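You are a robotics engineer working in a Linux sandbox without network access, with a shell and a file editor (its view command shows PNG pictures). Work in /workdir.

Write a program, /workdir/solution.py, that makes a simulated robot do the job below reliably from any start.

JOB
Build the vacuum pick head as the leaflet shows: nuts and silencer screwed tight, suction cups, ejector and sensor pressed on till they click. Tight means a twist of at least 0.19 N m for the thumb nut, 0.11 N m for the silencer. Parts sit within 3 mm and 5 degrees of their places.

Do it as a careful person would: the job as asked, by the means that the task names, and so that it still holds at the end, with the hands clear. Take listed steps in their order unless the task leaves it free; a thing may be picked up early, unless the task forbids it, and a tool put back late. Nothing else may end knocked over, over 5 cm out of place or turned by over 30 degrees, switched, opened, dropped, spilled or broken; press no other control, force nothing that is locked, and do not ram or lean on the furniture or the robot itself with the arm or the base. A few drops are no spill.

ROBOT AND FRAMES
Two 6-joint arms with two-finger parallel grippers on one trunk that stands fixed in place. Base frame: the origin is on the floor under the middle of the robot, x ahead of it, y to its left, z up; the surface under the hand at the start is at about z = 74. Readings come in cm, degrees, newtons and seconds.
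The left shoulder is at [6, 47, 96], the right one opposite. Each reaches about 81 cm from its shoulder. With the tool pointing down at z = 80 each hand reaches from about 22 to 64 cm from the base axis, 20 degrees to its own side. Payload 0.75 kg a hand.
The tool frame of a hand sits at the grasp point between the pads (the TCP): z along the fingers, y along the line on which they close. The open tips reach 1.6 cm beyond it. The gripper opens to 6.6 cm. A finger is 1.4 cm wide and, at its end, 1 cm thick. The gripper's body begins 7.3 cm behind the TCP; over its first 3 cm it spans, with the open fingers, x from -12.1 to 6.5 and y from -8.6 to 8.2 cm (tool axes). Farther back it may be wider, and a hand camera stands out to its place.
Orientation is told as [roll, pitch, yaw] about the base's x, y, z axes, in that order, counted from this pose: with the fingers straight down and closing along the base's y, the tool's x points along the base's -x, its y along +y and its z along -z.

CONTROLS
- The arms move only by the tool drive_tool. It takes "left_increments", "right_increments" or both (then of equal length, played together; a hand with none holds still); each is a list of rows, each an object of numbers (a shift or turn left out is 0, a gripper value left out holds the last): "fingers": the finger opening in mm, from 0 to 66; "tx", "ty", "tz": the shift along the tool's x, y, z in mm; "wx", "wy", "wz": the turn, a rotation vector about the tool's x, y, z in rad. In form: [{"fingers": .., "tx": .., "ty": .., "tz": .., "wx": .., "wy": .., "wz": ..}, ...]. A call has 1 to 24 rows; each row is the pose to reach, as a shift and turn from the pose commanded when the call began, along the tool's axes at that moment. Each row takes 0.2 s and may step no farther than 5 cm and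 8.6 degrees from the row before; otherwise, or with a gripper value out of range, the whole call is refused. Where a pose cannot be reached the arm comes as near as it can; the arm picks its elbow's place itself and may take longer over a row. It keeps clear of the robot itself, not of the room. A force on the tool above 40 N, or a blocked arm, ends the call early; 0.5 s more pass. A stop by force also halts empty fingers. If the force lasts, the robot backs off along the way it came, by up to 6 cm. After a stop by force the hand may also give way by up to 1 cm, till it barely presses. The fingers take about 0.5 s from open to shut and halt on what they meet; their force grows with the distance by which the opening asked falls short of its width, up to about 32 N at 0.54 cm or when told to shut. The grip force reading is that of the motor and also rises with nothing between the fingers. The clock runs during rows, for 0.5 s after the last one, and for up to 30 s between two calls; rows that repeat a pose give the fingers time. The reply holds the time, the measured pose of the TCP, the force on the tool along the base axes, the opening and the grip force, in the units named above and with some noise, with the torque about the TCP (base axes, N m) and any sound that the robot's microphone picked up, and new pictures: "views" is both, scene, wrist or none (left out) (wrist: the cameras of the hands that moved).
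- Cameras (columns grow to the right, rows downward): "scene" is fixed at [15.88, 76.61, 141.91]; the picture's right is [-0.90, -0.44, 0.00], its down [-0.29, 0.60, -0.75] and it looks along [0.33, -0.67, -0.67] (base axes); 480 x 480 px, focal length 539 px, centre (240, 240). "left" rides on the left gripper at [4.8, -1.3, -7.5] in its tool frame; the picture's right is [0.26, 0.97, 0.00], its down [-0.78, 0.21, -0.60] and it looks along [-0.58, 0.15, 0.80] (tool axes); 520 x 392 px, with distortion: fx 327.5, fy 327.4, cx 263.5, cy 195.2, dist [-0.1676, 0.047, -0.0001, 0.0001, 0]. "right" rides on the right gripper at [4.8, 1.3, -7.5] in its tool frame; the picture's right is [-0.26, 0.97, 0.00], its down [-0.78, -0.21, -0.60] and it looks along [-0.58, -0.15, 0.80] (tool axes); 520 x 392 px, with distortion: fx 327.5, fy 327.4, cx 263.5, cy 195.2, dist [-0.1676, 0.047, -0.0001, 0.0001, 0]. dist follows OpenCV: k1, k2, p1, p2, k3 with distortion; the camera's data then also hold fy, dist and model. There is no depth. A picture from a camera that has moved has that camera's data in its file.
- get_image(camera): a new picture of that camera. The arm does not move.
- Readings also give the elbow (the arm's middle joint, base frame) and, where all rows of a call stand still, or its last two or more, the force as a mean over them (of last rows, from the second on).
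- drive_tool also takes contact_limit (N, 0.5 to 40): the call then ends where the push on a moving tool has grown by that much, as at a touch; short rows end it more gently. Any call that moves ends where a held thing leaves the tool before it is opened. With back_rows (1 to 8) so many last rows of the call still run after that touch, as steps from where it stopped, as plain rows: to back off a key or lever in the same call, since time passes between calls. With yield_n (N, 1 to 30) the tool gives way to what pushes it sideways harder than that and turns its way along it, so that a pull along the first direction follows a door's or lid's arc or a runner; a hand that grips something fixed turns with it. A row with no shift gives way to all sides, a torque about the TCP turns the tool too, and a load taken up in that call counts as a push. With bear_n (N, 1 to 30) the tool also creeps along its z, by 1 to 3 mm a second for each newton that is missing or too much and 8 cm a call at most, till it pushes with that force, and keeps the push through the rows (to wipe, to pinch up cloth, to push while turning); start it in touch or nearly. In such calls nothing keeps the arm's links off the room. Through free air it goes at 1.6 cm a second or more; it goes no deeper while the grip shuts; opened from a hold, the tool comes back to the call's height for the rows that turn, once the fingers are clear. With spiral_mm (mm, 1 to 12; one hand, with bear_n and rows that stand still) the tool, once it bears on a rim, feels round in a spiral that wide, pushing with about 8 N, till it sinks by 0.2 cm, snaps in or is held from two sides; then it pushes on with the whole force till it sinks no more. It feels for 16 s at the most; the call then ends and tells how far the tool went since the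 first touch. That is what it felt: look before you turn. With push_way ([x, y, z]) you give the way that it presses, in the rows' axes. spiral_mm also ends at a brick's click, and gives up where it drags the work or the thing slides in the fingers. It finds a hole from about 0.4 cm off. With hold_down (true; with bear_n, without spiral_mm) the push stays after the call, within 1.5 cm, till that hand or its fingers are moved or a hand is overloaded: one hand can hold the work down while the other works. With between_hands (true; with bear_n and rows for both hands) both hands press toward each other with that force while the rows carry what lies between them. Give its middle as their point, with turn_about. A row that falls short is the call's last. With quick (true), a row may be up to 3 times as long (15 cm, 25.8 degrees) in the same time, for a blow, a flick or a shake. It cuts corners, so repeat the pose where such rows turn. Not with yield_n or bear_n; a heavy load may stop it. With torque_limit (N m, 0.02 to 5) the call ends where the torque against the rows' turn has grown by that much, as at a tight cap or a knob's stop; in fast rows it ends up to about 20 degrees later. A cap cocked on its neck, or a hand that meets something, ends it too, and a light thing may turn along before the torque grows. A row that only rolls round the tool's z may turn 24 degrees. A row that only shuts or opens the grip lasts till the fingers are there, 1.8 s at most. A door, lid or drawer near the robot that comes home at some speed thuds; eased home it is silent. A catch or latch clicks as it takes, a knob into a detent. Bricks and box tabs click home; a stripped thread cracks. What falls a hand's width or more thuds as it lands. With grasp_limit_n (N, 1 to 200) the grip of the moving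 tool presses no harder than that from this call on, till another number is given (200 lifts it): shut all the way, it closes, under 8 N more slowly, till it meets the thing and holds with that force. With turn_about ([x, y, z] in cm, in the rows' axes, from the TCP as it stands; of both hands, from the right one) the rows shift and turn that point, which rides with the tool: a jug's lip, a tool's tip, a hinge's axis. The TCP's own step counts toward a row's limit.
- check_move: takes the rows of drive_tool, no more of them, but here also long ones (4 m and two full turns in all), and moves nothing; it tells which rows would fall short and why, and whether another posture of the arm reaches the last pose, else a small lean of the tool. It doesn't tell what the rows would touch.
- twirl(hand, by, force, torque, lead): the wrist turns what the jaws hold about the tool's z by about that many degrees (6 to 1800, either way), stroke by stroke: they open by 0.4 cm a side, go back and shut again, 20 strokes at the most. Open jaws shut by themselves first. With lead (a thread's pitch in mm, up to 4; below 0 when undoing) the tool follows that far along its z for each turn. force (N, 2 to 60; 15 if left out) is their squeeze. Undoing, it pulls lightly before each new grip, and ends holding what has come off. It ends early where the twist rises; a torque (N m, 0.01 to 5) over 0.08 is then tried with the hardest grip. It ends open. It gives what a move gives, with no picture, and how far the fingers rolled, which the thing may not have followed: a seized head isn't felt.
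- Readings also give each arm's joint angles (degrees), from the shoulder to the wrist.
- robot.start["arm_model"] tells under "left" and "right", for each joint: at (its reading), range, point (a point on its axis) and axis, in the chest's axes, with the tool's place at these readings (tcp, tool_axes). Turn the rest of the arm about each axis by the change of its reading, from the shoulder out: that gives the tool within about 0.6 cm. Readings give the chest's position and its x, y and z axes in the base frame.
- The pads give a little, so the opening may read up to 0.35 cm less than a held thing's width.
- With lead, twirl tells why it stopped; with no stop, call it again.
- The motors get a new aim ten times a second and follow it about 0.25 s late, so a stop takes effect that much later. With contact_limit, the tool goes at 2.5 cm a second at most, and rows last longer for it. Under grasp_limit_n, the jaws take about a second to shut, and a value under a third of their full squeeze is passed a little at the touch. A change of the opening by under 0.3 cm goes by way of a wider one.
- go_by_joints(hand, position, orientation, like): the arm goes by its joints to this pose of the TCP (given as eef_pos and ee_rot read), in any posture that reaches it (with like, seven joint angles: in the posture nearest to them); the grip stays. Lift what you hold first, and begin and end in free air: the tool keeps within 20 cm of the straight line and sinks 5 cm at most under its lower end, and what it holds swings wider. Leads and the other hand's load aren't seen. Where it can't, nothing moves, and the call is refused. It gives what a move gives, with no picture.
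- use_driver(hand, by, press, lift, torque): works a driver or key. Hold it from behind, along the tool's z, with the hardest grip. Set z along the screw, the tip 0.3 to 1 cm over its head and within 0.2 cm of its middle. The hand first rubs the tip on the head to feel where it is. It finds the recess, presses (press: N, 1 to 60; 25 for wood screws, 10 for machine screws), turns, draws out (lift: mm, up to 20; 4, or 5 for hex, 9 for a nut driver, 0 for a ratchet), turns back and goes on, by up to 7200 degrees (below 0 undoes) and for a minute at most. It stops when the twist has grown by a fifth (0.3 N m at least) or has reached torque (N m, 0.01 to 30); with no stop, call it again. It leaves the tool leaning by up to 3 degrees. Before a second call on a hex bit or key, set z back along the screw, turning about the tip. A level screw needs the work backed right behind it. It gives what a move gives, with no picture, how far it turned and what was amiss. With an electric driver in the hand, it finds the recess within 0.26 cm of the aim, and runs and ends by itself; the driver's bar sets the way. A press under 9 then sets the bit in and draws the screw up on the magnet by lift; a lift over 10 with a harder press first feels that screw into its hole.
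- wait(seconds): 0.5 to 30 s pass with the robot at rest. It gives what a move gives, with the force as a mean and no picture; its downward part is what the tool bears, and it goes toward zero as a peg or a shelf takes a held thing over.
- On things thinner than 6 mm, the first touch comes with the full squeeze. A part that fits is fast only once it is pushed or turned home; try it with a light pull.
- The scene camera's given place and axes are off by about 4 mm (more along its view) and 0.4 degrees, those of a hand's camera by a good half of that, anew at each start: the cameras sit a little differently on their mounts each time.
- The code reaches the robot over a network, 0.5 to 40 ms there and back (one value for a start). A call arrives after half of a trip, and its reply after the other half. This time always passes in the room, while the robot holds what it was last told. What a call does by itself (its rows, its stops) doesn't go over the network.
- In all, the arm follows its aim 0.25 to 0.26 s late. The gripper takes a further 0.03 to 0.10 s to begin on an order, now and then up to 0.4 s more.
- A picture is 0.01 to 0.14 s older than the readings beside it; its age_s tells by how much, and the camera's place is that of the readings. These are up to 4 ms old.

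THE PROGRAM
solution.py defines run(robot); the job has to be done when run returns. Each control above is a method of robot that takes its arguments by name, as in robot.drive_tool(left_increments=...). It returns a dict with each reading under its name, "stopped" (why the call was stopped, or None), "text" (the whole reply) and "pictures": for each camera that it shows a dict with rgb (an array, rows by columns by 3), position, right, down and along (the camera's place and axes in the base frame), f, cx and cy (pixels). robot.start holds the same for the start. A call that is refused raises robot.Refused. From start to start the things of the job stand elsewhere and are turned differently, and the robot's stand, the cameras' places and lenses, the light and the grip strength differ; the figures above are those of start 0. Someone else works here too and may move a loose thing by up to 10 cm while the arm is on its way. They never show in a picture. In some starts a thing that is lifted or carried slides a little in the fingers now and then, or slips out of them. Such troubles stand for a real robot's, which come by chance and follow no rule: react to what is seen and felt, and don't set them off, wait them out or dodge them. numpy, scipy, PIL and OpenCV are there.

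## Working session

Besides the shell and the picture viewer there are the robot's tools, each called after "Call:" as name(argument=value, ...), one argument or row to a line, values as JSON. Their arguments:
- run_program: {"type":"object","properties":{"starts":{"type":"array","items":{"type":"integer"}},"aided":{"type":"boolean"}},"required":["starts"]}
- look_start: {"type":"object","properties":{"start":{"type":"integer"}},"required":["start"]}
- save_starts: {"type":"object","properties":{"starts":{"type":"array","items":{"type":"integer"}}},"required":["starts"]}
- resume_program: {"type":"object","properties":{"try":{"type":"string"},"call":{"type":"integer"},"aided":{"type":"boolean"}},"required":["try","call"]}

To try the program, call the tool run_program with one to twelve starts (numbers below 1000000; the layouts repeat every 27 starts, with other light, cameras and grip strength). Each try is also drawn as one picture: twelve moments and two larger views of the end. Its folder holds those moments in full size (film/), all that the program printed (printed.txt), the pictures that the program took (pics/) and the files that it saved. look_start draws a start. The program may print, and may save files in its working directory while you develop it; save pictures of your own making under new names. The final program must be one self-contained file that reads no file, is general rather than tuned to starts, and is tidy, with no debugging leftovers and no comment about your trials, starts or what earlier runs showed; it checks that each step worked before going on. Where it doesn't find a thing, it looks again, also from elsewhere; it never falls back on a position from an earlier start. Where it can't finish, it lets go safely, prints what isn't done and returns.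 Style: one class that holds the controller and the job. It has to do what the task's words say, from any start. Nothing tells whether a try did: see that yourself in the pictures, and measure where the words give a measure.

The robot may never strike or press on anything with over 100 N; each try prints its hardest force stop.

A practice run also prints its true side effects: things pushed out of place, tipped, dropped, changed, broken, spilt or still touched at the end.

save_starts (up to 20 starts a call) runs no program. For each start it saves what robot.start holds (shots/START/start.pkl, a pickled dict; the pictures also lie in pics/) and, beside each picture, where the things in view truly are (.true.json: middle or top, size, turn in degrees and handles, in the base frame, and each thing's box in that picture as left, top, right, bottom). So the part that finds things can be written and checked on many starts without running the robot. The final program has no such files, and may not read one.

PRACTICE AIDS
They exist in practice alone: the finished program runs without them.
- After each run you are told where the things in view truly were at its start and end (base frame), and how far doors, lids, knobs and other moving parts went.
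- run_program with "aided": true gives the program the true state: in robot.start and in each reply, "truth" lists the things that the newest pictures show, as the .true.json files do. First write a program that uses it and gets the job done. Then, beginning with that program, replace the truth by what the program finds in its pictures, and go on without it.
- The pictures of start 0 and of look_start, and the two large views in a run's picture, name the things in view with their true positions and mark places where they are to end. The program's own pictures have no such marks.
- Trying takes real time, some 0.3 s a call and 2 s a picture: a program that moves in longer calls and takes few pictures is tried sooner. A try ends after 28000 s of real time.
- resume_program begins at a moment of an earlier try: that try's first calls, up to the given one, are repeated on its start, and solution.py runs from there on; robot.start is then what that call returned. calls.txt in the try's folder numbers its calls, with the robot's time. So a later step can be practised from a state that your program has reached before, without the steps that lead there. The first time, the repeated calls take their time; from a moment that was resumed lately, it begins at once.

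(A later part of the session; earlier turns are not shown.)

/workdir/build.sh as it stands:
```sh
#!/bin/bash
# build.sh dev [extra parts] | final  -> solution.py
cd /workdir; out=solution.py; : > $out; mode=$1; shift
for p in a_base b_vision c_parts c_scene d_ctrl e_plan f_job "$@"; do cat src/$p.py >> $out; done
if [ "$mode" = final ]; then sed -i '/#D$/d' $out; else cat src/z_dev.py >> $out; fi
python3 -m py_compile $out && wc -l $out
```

```bash
cd /workdir && cat src/f_job.py
```

```text
    # ------------------------------------------------------------------------ taking and leaving

    def sight_part(self, hand, part, reaches):
        """Corrects a part's pose from where the hand is; the part must be about where it was."""
        shot, middle = self.look(hand), middle_of(part)
        tilt = (0.2 if part.kind.profile and part.pose[2, 2] > 0.99 else 1.0) * DEG
        prior = about(part.pose, middle, firmness((tilt, tilt, 6 * DEG), (0.6, 0.6, 0.06)))
        fit = fit_thing([shot], part.kind, part.pose, prior, reaches)
        note("  sight", part.kind.name, middle_of(Thing(part.kind, fit.pose)) - middle, round(angle_between(fit.pose[:3, 2], part.pose[:3, 2]) / DEG, 1), fit.count, round(fit.share, 2))  #D
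        good = fit.share > 0.4 and norm(middle_of(Thing(part.kind, fit.pose)) - middle) < 1.0
        if good:
            part.pose = fit.pose
        return good

    def close_on(self, hand, width, squeeze=200):
        self.set_fingers(hand, 0, squeeze)
        note("  shut", self.gap(hand), width)  #D
        if not width - 0.55 < self.gap(hand) < width + 0.4:
            raise Setback("the fingers did not close on the part as they should")

    def grip(self, part, move):
        """Closes a hand on a part, looking at it before the way down and between the fingers."""
        tools, widths, _ = grasps_of(part.kind)
        hand, width = move.hand, widths[move.grasp]

        def tool():
            return level(part) @ tools[move.grasp, move.spin]

        self.travel(hand, tool() @ shift(z=-5), fingers=width + OPENING)
        if not self.sight_part(hand, part, (14, 9, 5, 3, 2)):
            raise Setback(f"the {part.kind.name} is not where it was")
        self.slide(hand, tool() @ shift(z=-2))
        self.settle(hand, tool() @ shift(z=-2), 0.2, 0.3, 2)
        for _ in range(2):
            if self.slide(hand, tool(), 1.0)["stopped"]:
                raise Setback("the hand met something on its way down")
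            self.settle(hand, tool(), 0.1, 0.15, 3)
            self.sight_part(hand, part, (8, 5, 3, 2))
            miss = (inverse(tool()) @ self.tool(hand))[:3, 3]
            note("  at grasp", miss, truth_in_tool(self, hand, part))  #D
            if norm(miss) < 0.25:
                break
        held = seated(part.kind, inverse(self.tool(hand)) @ level(part))
        self.close_on(hand, width)
        self.load = Load(hand, part.kind, width, held, held)
        self.load.seen = self.sight_load(self.look(hand)).pose

    def sight_load(self, shot):
        load = self.load
        bare = replace(shot, camera=self.mount[load.hand], hidden=np.zeros_like(shot.hidden))
        prior = firmness((0.3 * DEG, 4 * DEG, 0.3 * DEG), (0.3, 0.02, 0.3))
        return fit_model([bare], partial(edges_past_fingers, load.kind), load.seen,
                         about(load.seen, (0, 0, 0.8), prior), (14, 9, 5, 3, 2))

    def watch_load(self):
        """Looks whether the part is still held, and follows it if it has slid in the fingers."""
        load = self.load
        shot = self.look(load.hand)
        if self.gap(load.hand) < load.width - 0.7:
            raise Setback(f"the {load.kind.name} has slipped out")
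        fit = self.sight_load(shot)
        slid = fit.pose @ inverse(load.seen)
        note("  load", vector_of(slid)[1] / DEG, carry(slid, load.pose[:3, 3]) - load.pose[:3, 3], fit.count, round(fit.share, 2), "H", load.pose[:3, 3], truth_in_tool(self, load.hand, load))  #D
        if fit.share > 0.3 and norm(carry(slid, points_of(load)) - points_of(load)).max() > 0.12:
            load.pose, load.seen = slid @ load.pose, fit.pose
        return masked(shot, [Thing(load.kind, self.tool(load.hand) @ load.pose)], 3)

    def lift(self, part, move):
        self.grip(part, move)
        self.loose.remove(part)
        if self.slide(move.hand, shift(z=3.5) @ self.tool(move.hand))["stopped"]:
            raise Setback(f"the {part.kind.name} did not come up")

    def let_go(self, hand):
        """Opens the fingers a little and draws them back."""
        self.relax(hand)
        self.set_fingers(hand, max(self.gap(hand), 0.2) + OPENING if self.load is None
                         else self.load.width + OPENING)
        self.load = None
        self.slide(hand, self.tool(hand) @ shift(z=-5))

    def best_spin(self, goal, seat=None):
        """Of the poses like the goal, the one to which the held part is most easily brought."""
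        load = self.load
        goals = goal @ spins_of(load.kind)
        costs = self.tool_costs((goals @ inverse(load.pose))[None], np.array([load.width]),
                                self.things(), seat, -0.15)[HANDS.index(load.hand), 0]
        if np.isinf(costs).all():
            raise Setback(f"the {load.kind.name} cannot be brought there as it is held")
        return goals[costs.argmin()]

    def put_down(self, rest):
        load, hand = self.load, self.load.hand
        rest = self.best_spin(rest)
        self.travel(hand, shift(z=3.5) @ rest @ inverse(load.pose))
        self.watch_load()
        tool = rest @ inverse(load.pose)
        self.slide(hand, shift(z=0.45) @ tool)
        self.settle(hand, shift(z=0.45) @ tool, 0.3, 0.25, 2)
        self.slide(hand, shift(z=-0.08) @ tool, 0.3, push=-1.5 * UP)
        note("  placed", self.tool(hand)[:3, 3] - tool[:3, 3], rest[:3, 3])  #D
        self.loose.append(Thing(load.kind, shift(*(self.tool(hand) - tool)[:2, 3]) @ rest))
        self.let_go(hand)

    def shift_part(self, part, move):
        """Takes a part to the rest of a move, and returns it as it then is."""
        note("SHIFT", part.kind.name, describe(part, move))  #D
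        if np.isinf(move.cost):
            raise Setback(f"the {part.kind.name} cannot be grasped")
        self.lift(part, move)
        self.put_down(move.rest)
        return self.loose[-1]

    def put_aside(self, part, keep_clear):
        part = self.inspect(part)
        if part is None:
            raise Setback("a part in the way is not where it was")
        self.shift_part(part, self.way_aside(part, keep_clear))

    # ------------------------------------------------------------------------ moving by dragging

    def bring_body_in_reach(self):
        """Drags the body by its bar till both hands together can screw all that is screwed."""
        while self.overreach(self.body) > 0:
            move, in_way = self.way_of_body()
            note("BODY", self.overreach(self.body), (move.rest - self.body)[:2, 3], vector_of(move.rest @ inverse(self.body))[2] / DEG, [p.kind.name for p in in_way], describe(Thing(BODY, self.body), move))  #D
            if in_way:
                way = [Thing(BODY, self.body @ motion(share * vector_of(inverse(self.body) @ move.rest)))
                       for share in (0.3, 0.6, 1.0)]
                self.put_aside(in_way[0], way)
            else:
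                self.drag_body(move)
            self.spend()

    def drag_body(self, move):
        hand, grasp = move.hand, grasps_of(BODY)[0][move.grasp, 0]
        self.travel(hand, self.body @ grasp @ shift(z=-6), fingers=3.6 + OPENING)
        before = self.body
        if not self.refit_body([self.look(hand)]) or norm((self.body - before)[:3, 3]) > 1.5:
            raise Setback("the body is not where it was")
        for back in (2.5, 0):
            self.slide(hand, self.body @ grasp @ shift(z=-back))
            self.settle(hand, self.body @ grasp @ shift(z=-back), 0.15, 0.2, 3)
        self.close_on(hand, 3.6)
        grasp = inverse(self.body) @ self.tool(hand)
        try:
            self.haul(hand, move.rest @ grasp)
        finally:
            body = self.tool(hand) @ inverse(grasp)
            self.body = flat_pose(*carry(body, (0, BAR_Y, 1.8))[:2], bearing(body[:3, 0])) @ shift(y=-BAR_Y)
        self.let_go(hand)
        self.find_body(self.views(points_of(Thing(BODY, self.body)), (24, 36)))
        note("  dragged", (self.body - move.rest)[:2, 3], vector_of(move.rest @ inverse(self.body))[2] / DEG, self.overreach(self.body))  #D

    def haul(self, hand, goal):
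        """Moves the tool level to a pose, pulling the harder the more a load holds it back."""
        pull = np.zeros(3)
        for _ in range(4):
            if self.slide(hand, goal, 1.0, push=pull)["stopped"]:
                raise Setback("a dragged thing is stuck")
            miss = (goal - self.tool(hand))[:3, 3] * (1, 1, 0)
            note("  haul", miss, pull, self.tool(hand)[2, 3] - goal[2, 3])  #D
            if norm(miss) < 0.5:
                break
            pull = pull + unit(miss) * min(4 * norm(miss), 7)

    def sweep_strip(self, strip):
        """Draws a strip that lies beyond a grasp nearer, with the open fingers behind it."""
        hand = min(HANDS, key=lambda name: norm(strip.pose[:3, 3] - self.shoulder[name]))
        flat = flat_pose(*strip.pose[:2, 3], bearing(strip.pose[:3, 0]), strip.pose[2, 3])
        if (flat[:3, 3] - self.shoulder[hand]) @ flat[:3, 1] < 0:
            flat = flat @ turn(z=np.pi)
        things = self.things(strip)
        free = [room_at(things, points_of(Thing(STRIP, flat @ shift(y=-way))) + 0.1 * UP).min() > 2.4
                for way in range(1, 13)]
        way = (free + [False]).index(False)
        tools = np.array([flat @ leaning_tool(x, 3.0, 0.5, np.pi / 2, lean * DEG) @ shift(-0.5, 0, -1.6)
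                          for x in (0, -1.5, 1.5, -3, 3) for lean in range(0, 55, 5)])
        ends = shift(*-(way + 1.0) * flat[:3, 1]) @ tools
        costs = np.maximum(*(self.tool_costs(poses[:, None], np.full(len(poses), 5.3), things, least=0)
                             for poses in (tools, ends)))[HANDS.index(hand), :, 0]
        costs += 0.3 * norm((tools[:, :3, 3] - flat[:3, 3]) @ flat[:3, :1])
        note("SWEEP", way, costs.min(), costs.argmin())  #D
        if way < 2 or np.isinf(costs).all():
            raise Setback("the strip lies out of reach")
        tool = tools[costs.argmin()]
        self.travel(hand, shift(z=3.5) @ tool, fingers=6.6)
        self.slide(hand, tool)
        self.settle(hand, tool, 0.3, 0.12, 3)
        self.haul(hand, ends[costs.argmin()])
        self.slide(hand, shift(*flat[:3, 1] + 0.5 * UP) @ self.tool(hand))
        self.slide(hand, shift(z=4) @ self.tool(hand))
        strip.pose = shift(*-way * flat[:3, 1]) @ strip.pose

    # ------------------------------------------------------------------------ mounting

    def fetch(self, seat):
        """Lifts a part for a seat, after whatever moves it takes to hold it rightly for that."""
        part = None
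        while True:
            self.spend()
            if part is None:
                parts = [part for part in self.loose if part.kind is seat.kind]
                if not parts:
                    raise Setback(f"no {seat.kind.name} is to be seen")
                part = min(parts, key=lambda part: min(
                    self.way_to_seat(part, seat, self.things(part), 1).cost, 20) - 5 * part.merit)
            part = self.inspect(part)
            if part is None:
                raise Setback(f"the {seat.kind.name} is not where it was")
            askew = level(part) is not part.pose
            move = self.way_aside(part) if askew else self.way_to_seat(part, seat, self.things(part))
            if np.isinf(move.cost):
                self.make_room(part, seat)
            elif move.rest is not None:
                part = self.shift_part(part, move)
            else:
                note("FETCH", part.kind.name, describe(part, move))  #D
                return self.lift(part, move)

    def make_room(self, part, seat):
        """Takes away a neighbour that bars a part's way, or draws the strip nearer."""
        ends = [part, Thing(seat.kind, self.body @ seat.pose)]
        near = sorted((other for other in self.loose if other is not part),
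                      key=lambda other: room_at(ends, points_of(other), 20.0).min())[:3]
        for without in [[other] for other in near] + [near[:2], near]:
            if self.way_to_seat(part, seat, self.things(part, *without)).cost < np.inf:
                return self.put_aside(without[0], [])
        if part.kind is not STRIP:
            raise Setback(f"the {part.kind.name} cannot be grasped")
        return self.sweep_strip(part)

    def insert(self, seat):
        """Tries the held part on its seat, at places round about, till it goes home."""
        load, hand = self.load, self.load.hand
        place = inverse(self.body) @ self.best_spin(self.body @ seat.pose, seat)

        def home():
            return self.body @ place @ inverse(load.pose)

        for pecks in (PECKS[:3], PECKS[:1] + PECKS[3:]):
            self.travel(hand, shift(z=seat.travel + 3.5) @ home())
            if not self.refit_body([self.watch_load()]):
                raise Setback("the body is not where it was")
            outward = turn(z=bearing(home()[:3, 3] - self.shoulder[hand]))
            for peck in pecks:
                entry = shift(*carry(outward, (*peck, seat.travel))) @ home()
                if self.enter(hand, entry, min(0.25, 0.3 * seat.travel)) and self.press(hand, seat, home()):
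                    self.filled.append(seat)
                    return
                self.slide(hand, shift(z=(entry - self.tool(hand))[2, 3] + 0.8) @ self.tool(hand), 1.0)
        raise Setback(f"the {seat.kind.name} does not go home")

    def enter(self, hand, entry, depth):
        """Sets the part lightly on the mouth of its seat; tells whether it sinks in so deep."""
        self.sounds = ""
        if self.tool(hand)[2, 3] > entry[2, 3] + 1.5:
            self.slide(hand, shift(z=1.0) @ entry)
        self.slide(hand, shift(z=0.35) @ entry)
        self.settle(hand, shift(z=0.35) @ entry, 0.08, 0.25, 3)
        before = self.tool(hand)[:3, 3] - entry[:3, 3]  #D
        reply = self.slide(hand, shift(z=-0.1) @ entry, 0.25, push=-4 * UP, rest=2)
        note("  peck", before, self.tool(hand)[:3, 3] - entry[:3, 3], self.sounds, truth_on_body(self, self.load))  #D
        if reply["stopped"]:
            raise Setback("the arm was stopped at the seat: " + reply["stopped"])
        return self.clicked() or self.tool(hand)[2, 3] < entry[2, 3] - depth

    def clicked(self):
        return "snap" in self.sounds or "click" in self.sounds

    def press(self, hand, seat, home):
        """Pushes a part that has entered down to its home, step by step; tells whether it is there."""
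        def height():
            return self.tool(hand)[2, 3] - home[2, 3]

        def push(to, force):
            tool = shift(*(self.tool(hand) - home)[:2, 3], to) @ home
            reply = self.slide(hand, tool, 0.3, push=-force * UP, rest=2)
            note("  push", force, round(to, 2), round(height(), 2), self.sounds)  #D
            return not reply["stopped"]

        if seat.twist:
            return True
        while height() > 0.9 and not self.clicked():
            before = height()
            if not push(before - 0.8, 4) or height() > before - 0.25:
                return False
        for force in (3, 6, 9, 12, 15, 18, 22) if seat.clicks else (5, 9):
            if seat.clicks and self.clicked() or not push(0, force):
                break
        return self.clicked() if seat.clicks else height() < 0.35

    def screw(self, hand, seat, width, turns):
        """Runs a part down its thread in a grip that slips at its seat, then tightens it."""
        self.load = None
        self.relax(hand)
        turned = STROKE - self.joints(hand)[5]
        self.roll(hand, STROKE, grasp_limit_n=8)
        upright = self.body @ seat.pose @ leaning_tool(0, 0, seat.kind.grips[0][2] + 0.9)
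        self.relax(hand)
        self.set_fingers(hand, width + 0.8)
        self.slide(hand, shift(z=(upright - self.tool(hand))[2, 3]) @ self.tool(hand), 0.5)
        for _ in range(int(1.2 * seat.turns) + 5):
            self.roll(hand, -STROKE, width + 0.8)
            self.close_on(hand, width, 10)
            stopped = self.roll(hand, STROKE, torque_limit=0.06)["stopped"]
            turned += STROKE + self.joints(hand)[5]
            note("  stroke", round(turned / DEG), bool(stopped), self.state[hand + "_ft_torque"][2], truth_on_body(self, Thing(seat.kind, self.body @ seat.pose), True))  #D
            if stopped:
                self.relax(hand)
            if (stopped or turned > 2 * np.pi * (turns + 0.5)) and self.tighten(hand, seat, width):
                return
        raise Setback(f"the {seat.kind.name} does not get tight")

    def tighten(self, hand, seat, width):
        """Turns on with the hardest grip till the twist is well over what is asked for."""
        def twist_at(angle, fingers=None):
            return self.roll(hand, angle * DEG, fingers)[hand + "_ft_torque"][2]

        twist_at(-50, width + 0.8)
        friction = np.clip(twist_at(-45), 0.02, 0.08)
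        self.close_on(hand, width)
        twist = 0.0
        for angle in range(-42, 46, 3):
            twist = max(twist, twist_at(angle) - friction)
            if twist > 1.5 * seat.twist or angle > -12 and twist < 0.07:
                break
        note("  tighten", angle, round(twist, 3), friction, self.sounds)  #D
        return twist > 1.15 * seat.twist

    def sits_at(self, seat, shots):
        """How a part is off its seat: its pose in the seat's frame, or None if it is not there."""
        others = [thing for thing in self.mounted() if norm(thing.pose[:3, 3] - (self.body @ seat.pose)[:3, 3]) > 0.1]
        shots, fits = [masked(shot, [thing for thing in others if thing.pose[2, 3] > (self.body @ seat.pose)[2, 3] - 0.1 or thing.kind is not STRIP])
                       for shot in shots], []
        for height in (0, 0.5 * seat.travel, seat.travel):
            guess = self.body @ seat.pose @ shift(z=height)
            fits.append(fit_thing(shots, seat.kind, guess, firmness(0.7 * DEG, (0.04, 0.04, 0.3)), (6, 4, 3, 2)))
        fit = max(fits, key=lambda fit: fit.share)
        off = inverse(self.body @ seat.pose) @ fit.pose
        note("  sits", seat.kind.name, off[:3, 3], [round(f.share, 2) for f in fits], fit.count, truth_on_body(self, Thing(seat.kind, fit.pose), True))  #D
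        return off if fit.share > 0.35 else None

    def check(self, seat):
        """Looks at a mounted part from the side; tells whether it sits in its place."""
        part, shots = Thing(seat.kind, self.body @ seat.pose), []
        for _ in range(3):
            points = middle_of(part) + hole(0, 0, 0, 6.0, 8)[0]
            shots.append(self.view(points, (19, 28), shots, 45 * DEG))
            self.refit_body(shots)
            off = self.sits_at(seat, shots)
            if off is not None and norm(off[:3, 3]) < 0.22:
                return True
        if off is None:
            self.filled.remove(seat)
            raise Setback(f"the {seat.kind.name} is not on its seat")
        return False

    def regrip(self, seat):
        """Takes hold of a part that stands on its seat but is not yet fast."""
        part = Thing(seat.kind, self.body @ seat.pose @ shift(z=0.3))
        self.filled.remove(seat)
        source = self.handling_costs(seat.kind, part.pose, self.things(), seat)
        self.filled.append(seat)
        move = self.best_move(source, [None], np.zeros((1, 1, 1)), 0)
        if np.isinf(move.cost):
            raise Setback(f"the {seat.kind.name} cannot be grasped on its seat")
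        self.grip(part, move)
        load, self.load = self.load, None
        spin = max(spins_of(seat.kind), key=lambda spin: np.trace(inverse(self.body @ seat.pose @ spin) @ part.pose))
        if not self.press(load.hand, seat, self.body @ seat.pose @ spin @ inverse(load.pose)):
            self.filled.remove(seat)
            self.load = load
            raise Setback(f"the {seat.kind.name} does not go home")
        return load

    def mount_part(self, seat):
        if seat in self.filled:
            load, turns = self.regrip(seat), 0
        else:
            self.fetch(seat)
            load, turns = self.load, seat.turns
            self.insert(seat)
        if seat.twist:
            self.screw(load.hand, seat, load.width, turns)
        self.let_go(load.hand)
        if self.check(seat):
            self.finished.append(seat)

    # ------------------------------------------------------------------------ the job

    def spend(self):
        """Counts an effort, so that no step is tried for ever."""
        self.patience -= 1
        if self.patience < 0:
            raise Unfinished(f"a step failed again and again ({self.trouble})")

    def free_hands(self):
        """Puts down what is still held, and draws the fingers back from whatever they are at."""
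        if self.load is not None and self.gap(self.load.hand) > self.load.width - 0.7:
            try:
                self.rescue_load()
            except Setback:
                pass
        for hand in HANDS:
            if self.load is not None and self.load.hand == hand or self.tool(hand)[2, 3] < TABLE + 9:
                self.let_go(hand)

    def rescue_load(self):
        load = self.load
        self.slide(load.hand, shift(z=4) @ self.tool(load.hand))
        self.watch_load()
        ways = [way for way in attitudes(load.kind, 8) if way[2, 2] > -0.2]
        rests = self.resting_places(load.kind, self.things(), ways, 2 + 8 // len(ways))
        tools = np.array([rest @ spins_of(load.kind) @ inverse(load.pose) for rest in rests])
        costs = self.tool_costs(tools, np.full(len(rests), load.width), self.things(), least=0)
        costs = costs[HANDS.index(load.hand)].min(1) + [3 * (rest[2, 2] < 0.9) for rest in rests]
        self.put_down(rests[costs.argmin()])

    def persist(self, done, step):
        """Repeats a step till it is done; after a setback, clears the hands and looks round."""
        self.patience = 24
        while not done():
            self.spend()
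            try:
                if self.trouble:
                    self.free_hands()
                    self.survey()
                    self.trouble = None
                step()
            except Setback as setback:
                note("SETBACK", setback)  #D
                self.trouble = str(setback)
                self.patience -= 2

    def prepare(self):
        for _ in range(3):
            self.locate_body()
            try:
                if self.calibrate():
                    return
            except Setback as setback:
                note("SETBACK", setback)  #D
            self.offsets = {hand: np.zeros(6) for hand in HANDS}
        raise Unfinished("the arms could not be calibrated")

    def build(self):
        try:
            self.prepare()
            checkpoint(self, "cal")  #D
            self.assemble()
        except (Setback, Unfinished) as trouble:
            print("Stopped:", trouble)
        self.withdraw()

    def assemble(self):
        self.trouble = self.trouble or "the table has not been looked over"
        for seat in SEATS:
            self.persist(lambda: not self.trouble and self.overreach(self.body) <= 0
                         or not self.wanted(SILENCER), self.bring_body_in_reach)
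            self.persist(lambda: seat in self.finished, partial(self.mount_part, seat))
            checkpoint(self, str(SEATS.index(seat)))  #D

    def withdraw(self):
        try:
            self.free_hands()
            for hand in HANDS:
                self.park(hand)
        except Setback as trouble:
            print("The hands are not clear:", trouble)
        missing = [seat.kind.name for seat in SEATS if seat not in self.finished]
        print("Not done: " + ", ".join(missing) if missing else "The pick head is built.")


def run(robot):
    PickHeadBuilder(robot).build()
```

```bash
cd /workdir && ./build.sh dev && cat last.sh pics.py off.py && du -sh runs && df -h /workdir | tail -1
```

```text
2313 solution.py
#!/bin/bash
# last.sh [start] [width]
cut -c1-${2:-260} $(ls -d /workdir/runs/*_start${1:-0} | tail -1)/notes.txt | tr -s ' ' | sed 's/-0\. /0 /g; s/ 0\. / 0 /g'
from off import *
L=load(sys.argv[1]); idx=[int(a) for a in sys.argv[2:]] or [i for i,(n,k,o) in enumerate(L) if o.get('pictures') and i]
ims=[]
for i in idx:
    im=dec(list(L[i][2]['pictures'].values())[0])['rgb'].copy()
    if len(idx)>4: im=cv2.resize(im,None,fx=.62,fy=.62,interpolation=cv2.INTER_AREA)
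    cv2.putText(im,str(i),(3,14),0,.5,(255,255,0)); ims.append(im)
grid(ims,4 if len(idx)>4 else 2)
"""offline helpers: replay of logged runs"""
import os; os.environ['OMP_NUM_THREADS']='1'; os.environ['OPENBLAS_NUM_THREADS']='1'
import pickle, glob, sys, time, json
import numpy as np, cv2
from PIL import Image, ImageDraw
from show import sheet
np.set_printoptions(linewidth=200,suppress=True,precision=2)
def source(*parts): return ''.join(open(f'/workdir/src/{p}.py').read() for p in parts)
def load(run,pictures=True):
    out=[]
    with open(f'{run}/log.pk','rb') as f:
        while True:
            try: out.append(pickle.load(f))
            except (EOFError,pickle.UnpicklingError): break
    return out
def dec(p): return {**p,'rgb':cv2.imdecode(p['rgb'],1)} if p['rgb'].ndim<3 else p
class Fake:
    class Refused(Exception): pass
    def __init__(s,start): s.start={**start,'pictures':{c:dec(p) for c,p in start['pictures'].items()}}
def view(shot,k=1,g=125): return cv2.resize(np.clip(shot.rgb*g,0,255).astype(np.uint8),None,fx=k,fy=k,interpolation=cv2.INTER_CUBIC)
def dots(im,uv,k=1,col=(255,0,0),r=0):
    for q in np.reshape(uv,(-1,2)):
        if np.all(np.abs(q)<3000): cv2.circle(im,tuple(np.round((q+.5)*k-.5).astype(int).tolist()),r,col,-1)
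    return im
def replay(G,run,ck='cal'):
    """builder with the checkpoint's calibration, and the run's log"""
    L=load(run); B=G['PickHeadBuilder']; B.init_job=getattr(B,'init_job',lambda s:None)
    b=B(Fake(L[0][2])); d=pickle.load(open(f'{run}/ck_{ck}.pkl','rb'))
    for k in ('offsets','mount','body','grey'): setattr(b,k,d[k])
    return b,L
def shot_at(b,L,i):
    for n,k,o in L[:i+1]: b.state.update(o)
    c=L[i][1].get('camera') or list(L[i][2]['pictures'])[0]
    return b.shot_from(c,dec(L[i][2]['pictures'][c]))
def grid(ims,cols,path='/workdir/tmp/a.png'):
    w=max(i.shape[1] for i in ims); h=max(i.shape[0] for i in ims); R=(len(ims)+cols-1)//cols
    W=np.zeros((R*h,cols*w,3),np.uint8)
    for i,im in enumerate(ims): W[i//cols*h:i//cols*h+im.shape[0],i%cols*w:i%cols*w+im.shape[1]]=im
    Image.fromarray(W).save(path)
def crop(shot,uv,half,k,g=125):
    M=np.array([[k,0,k*(half-uv[0])+(k-1)/2],[0,k,k*(half-uv[1])+(k-1)/2]],float)
    im=cv2.warpAffine(np.clip(shot.rgb*g,0,255).astype(np.uint8),M,(int(2*half*k),)*2,flags=cv2.INTER_CUBIC)
    return im,(lambda p:np.asarray(p)@M[:,:2].T+M[:,2])
1.1G	runs
/dev/vda        252G  3.1G   79G   4% /
```

Call:
run_program(
  starts=[0,11,6],
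  aided=true,
)

```text
start 0: the program ran to its end; ended at 1198 s after 802 calls; force stops 0; side effects: none; picture: runs/024_start0/film.png
truly, at the start (base frame, cm): pick head body middle [42.7, 2.8, 76.4], turned 79.0 degrees; brass stem middle [36.3, 45.8, 76.6], turned 57.0 degrees; brass stem middle [26.5, 30.7, 76.6], turned -69.0 degrees; brass stem middle [56.9, 16.7, 76.6], turned -136.0 degrees; brass stem middle [29.0, -0.1, 76.6], turned -88.0 degrees; retaining strip middle [52.6, -34.7, 75.6], turned -99.0 degrees; thumb nut middle [49.7, -18.2, 74.7], turned -1.0 degrees; thumb nut middle [29.1, -34.9, 74.7], turned 150.0 degrees; silencer middle [70.4, -22.2, 76.2], turned -45.0 degrees; ejector cartridge middle [55.1, -5.9, 75.6], turned -42.0 degrees; vacuum sensor middle [30.4, -14.1, 75.6], turned 101.0 degrees; suction cup middle [61.2, 12.4, 74.9], turned 105.0 degrees; suction cup middle [26.7, 22.1, 74.9], turned 22.0 degrees; suction cup middle [30.6, 12.4, 74.9], turned 92.0 degrees; suction cup middle [36.3, 32.4, 74.9], turned 152.0 degrees; fitting stand middle [40.5, -27.0, 75.0], turned -90.0 degrees
truly, at the end (base frame, cm): pick head body middle [42.7, 2.8, 76.4], turned 76.0 degrees; brass stem middle [46.0, 4.6, 78.0], turned 75.0 degrees; brass stem middle [44.8, -0.3, 78.0], turned 2.0 degrees; brass stem middle [47.1, 9.5, 78.0], turned -158.0 degrees; brass stem middle [43.6, -5.1, 78.0], turned -110.0 degrees; retaining strip middle [45.4, 2.1, 77.3], turned 76.0 degrees; thumb nut middle [48.3, 14.2, 78.4], turned 23.0 degrees; thumb nut middle [42.5, -9.9, 78.4], turned 108.0 degrees; silencer middle [39.5, 3.6, 78.0], turned -172.0 degrees; ejector cartridge middle [38.2, -1.7, 76.6],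 turned 16.0 degrees; vacuum sensor middle [40.8, 9.0, 77.2], turned 76.0 degrees; suction cup middle [47.1, 9.5, 81.0], turned -5.0 degrees; suction cup middle [46.0, 4.6, 81.0], turned 89.0 degrees; suction cup middle [44.8, -0.3, 81.0], turned 43.0 degrees; stem stand middle [45.5, 32.0, 74.9], turned -90.0 degrees; fitting stand middle [40.5, -27.0, 75.0], turned -90.0 degrees
The pick head is built.

start 11: the program ran to its end; ended at 2250 s after 1487 calls; force stops 0; side effects: none; picture: runs/024_start11/film.png
truly, at the start (base frame, cm): pick head body middle [37.9, -7.0, 76.4], turned -91.0 degrees; brass stem middle [55.4, -5.5, 76.6], turned 28.0 degrees; brass stem middle [58.7, 26.1, 76.6], turned -170.0 degrees; brass stem middle [46.7, 11.8, 76.6], turned -175.0 degrees; brass stem middle [26.1, 29.5, 76.6], turned 153.0 degrees; retaining strip middle [28.3, -38.9, 74.4], turned -82.0 degrees; thumb nut middle [49.6, 5.2, 74.7], turned 159.0 degrees; thumb nut middle [59.2, -23.4, 74.7], turned 52.0 degrees; silencer middle [62.4, -32.7, 76.2], turned -129.0 degrees; ejector cartridge middle [35.5, -44.7, 75.6], turned 156.0 degrees; vacuum sensor middle [51.9, -25.3, 75.6], turned 92.0 degrees; suction cup middle [48.2, 39.6, 74.9], turned -14.0 degrees; suction cup middle [50.6, 33.6, 75.5], turned -5.0 degrees; suction cup middle [55.8, 19.3, 74.9], turned -102.0 degrees; suction cup middle [31.1, 11.9, 74.9], turned -128.0 degrees; stem stand middle [45.5, 27.0, 74.9], turned -90.0 degrees
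truly, at the end (base frame, cm): pick head body middle [37.7, -7.2, 76.4], turned -92.0 degrees; brass stem middle [34.6, -14.6, 78.0], turned 7.0 degrees; brass stem middle [34.8, -9.6, 78.0], turned 145.0 degrees; brass stem middle [35.1, 0.3, 78.0], turned 157.0 degrees; brass stem middle [34.9, -4.7, 78.0], turned 38.0 degrees; retaining strip middle [34.9, -7.2, 77.3], turned -92.0 degrees; thumb nut middle [35.4, 5.3, 78.4], turned -7.0 degrees; thumb nut middle [34.4, -19.5, 78.4], turned -111.0 degrees; silencer middle [41.0, -7.4, 78.0], turned 64.0 degrees; ejector cartridge middle [41.2, -1.9, 76.7], turned -155.0 degrees; vacuum sensor middle [40.7, -12.9, 77.2], turned 88.0 degrees; suction cup middle [25.3, -9.8, 75.0], turned -98.0 degrees; suction cup middle [35.1, 0.3, 81.0], turned -50.0 degrees; suction cup middle [34.9, -4.7, 81.0], turned -142.0 degrees; suction cup middle [34.8, -9.6, 81.0], turned 166.0 degrees; fitting stand middle [40.5, -32.0, 75.0], turned -90.0 degrees
Stopped: a step failed again and again (the cup cannot be brought there as it is held)
Not done: cup

start 6: the program ran to its end; ended at 786 s after 500 calls; force stops 0; side effects: none; picture: runs/024_start6/film.png
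truly, at the start (base frame, cm): pick head body middle [40.3, -6.0, 76.4], turned -110.0 degrees; brass stem middle [40.1, 17.5, 76.6], turned -78.0 degrees; brass stem middle [32.4, 25.3, 76.6], turned 115.0 degrees; brass stem middle [30.8, 18.1, 76.6], turned 72.0 degrees; brass stem middle [54.3, 3.4, 76.6], turned 110.0 degrees; retaining strip middle [58.5, -32.1, 75.5], turned -100.0 degrees; thumb nut middle [42.8, -39.4, 75.3], turned 162.0 degrees; thumb nut middle [74.9, -30.9, 74.7], turned -158.0 degrees; silencer middle [69.7, -23.9, 76.2], turned -22.0 degrees; ejector cartridge middle [52.0, -28.0, 75.6], turned -16.0 degrees; vacuum sensor middle [36.7, -45.2, 75.6], turned -6.0 degrees; suction cup middle [58.0, 18.2, 74.9], turned -47.0 degrees; suction cup middle [56.6, -6.5, 74.9], turned -82.0 degrees; suction cup middle [57.9, 8.9, 74.9], turned -23.0 degrees; fitting stand middle [45.5, -32.0, 75.0], turned -90.0 degrees; stem stand middle [50.5, 27.0, 74.9], turned -90.0 degrees
truly, at the end (base frame, cm): pick head body middle [40.3, -5.9, 76.4], turned -110.0 degrees; brass stem middle [40.1, 2.1, 78.0], turned -95.0 degrees; brass stem middle [36.7, -7.3, 78.0], turned 2.0 degrees; brass stem middle [38.4, -2.6, 78.0], turned 38.0 degrees; brass stem middle [35.1, -12.0, 78.0], turned 65.0 degrees; retaining strip middle [37.5, -5.0, 77.3], turned -110.0 degrees; thumb nut middle [42.8, -39.4, 75.3], turned 162.0 degrees; thumb nut middle [41.8, 6.7, 78.4], turned 151.0 degrees; silencer middle [69.7, -23.9, 76.2], turned -22.0 degrees; ejector cartridge middle [52.0, -28.0, 75.6], turned -16.0 degrees; vacuum sensor middle [36.7, -45.2, 75.6], turned -6.0 degrees; suction cup middle [60.9, 41.9, 74.9], turned -46.0 degrees; suction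 cup middle [58.0, 18.2, 74.9], turned -47.0 degrees; fitting stand middle [45.5, -32.0, 75.0], turned -90.0 degrees; stem stand middle [50.5, 27.0, 74.9], turned -90.0 degrees; strip rest middle [58.5, -38.7, 74.6], turned -87.0 degrees
Stopped: a step failed again and again (no nut is to be seen)
Not done: nut, silencer, ejector, sensor, cup, cup, cup, cup
```

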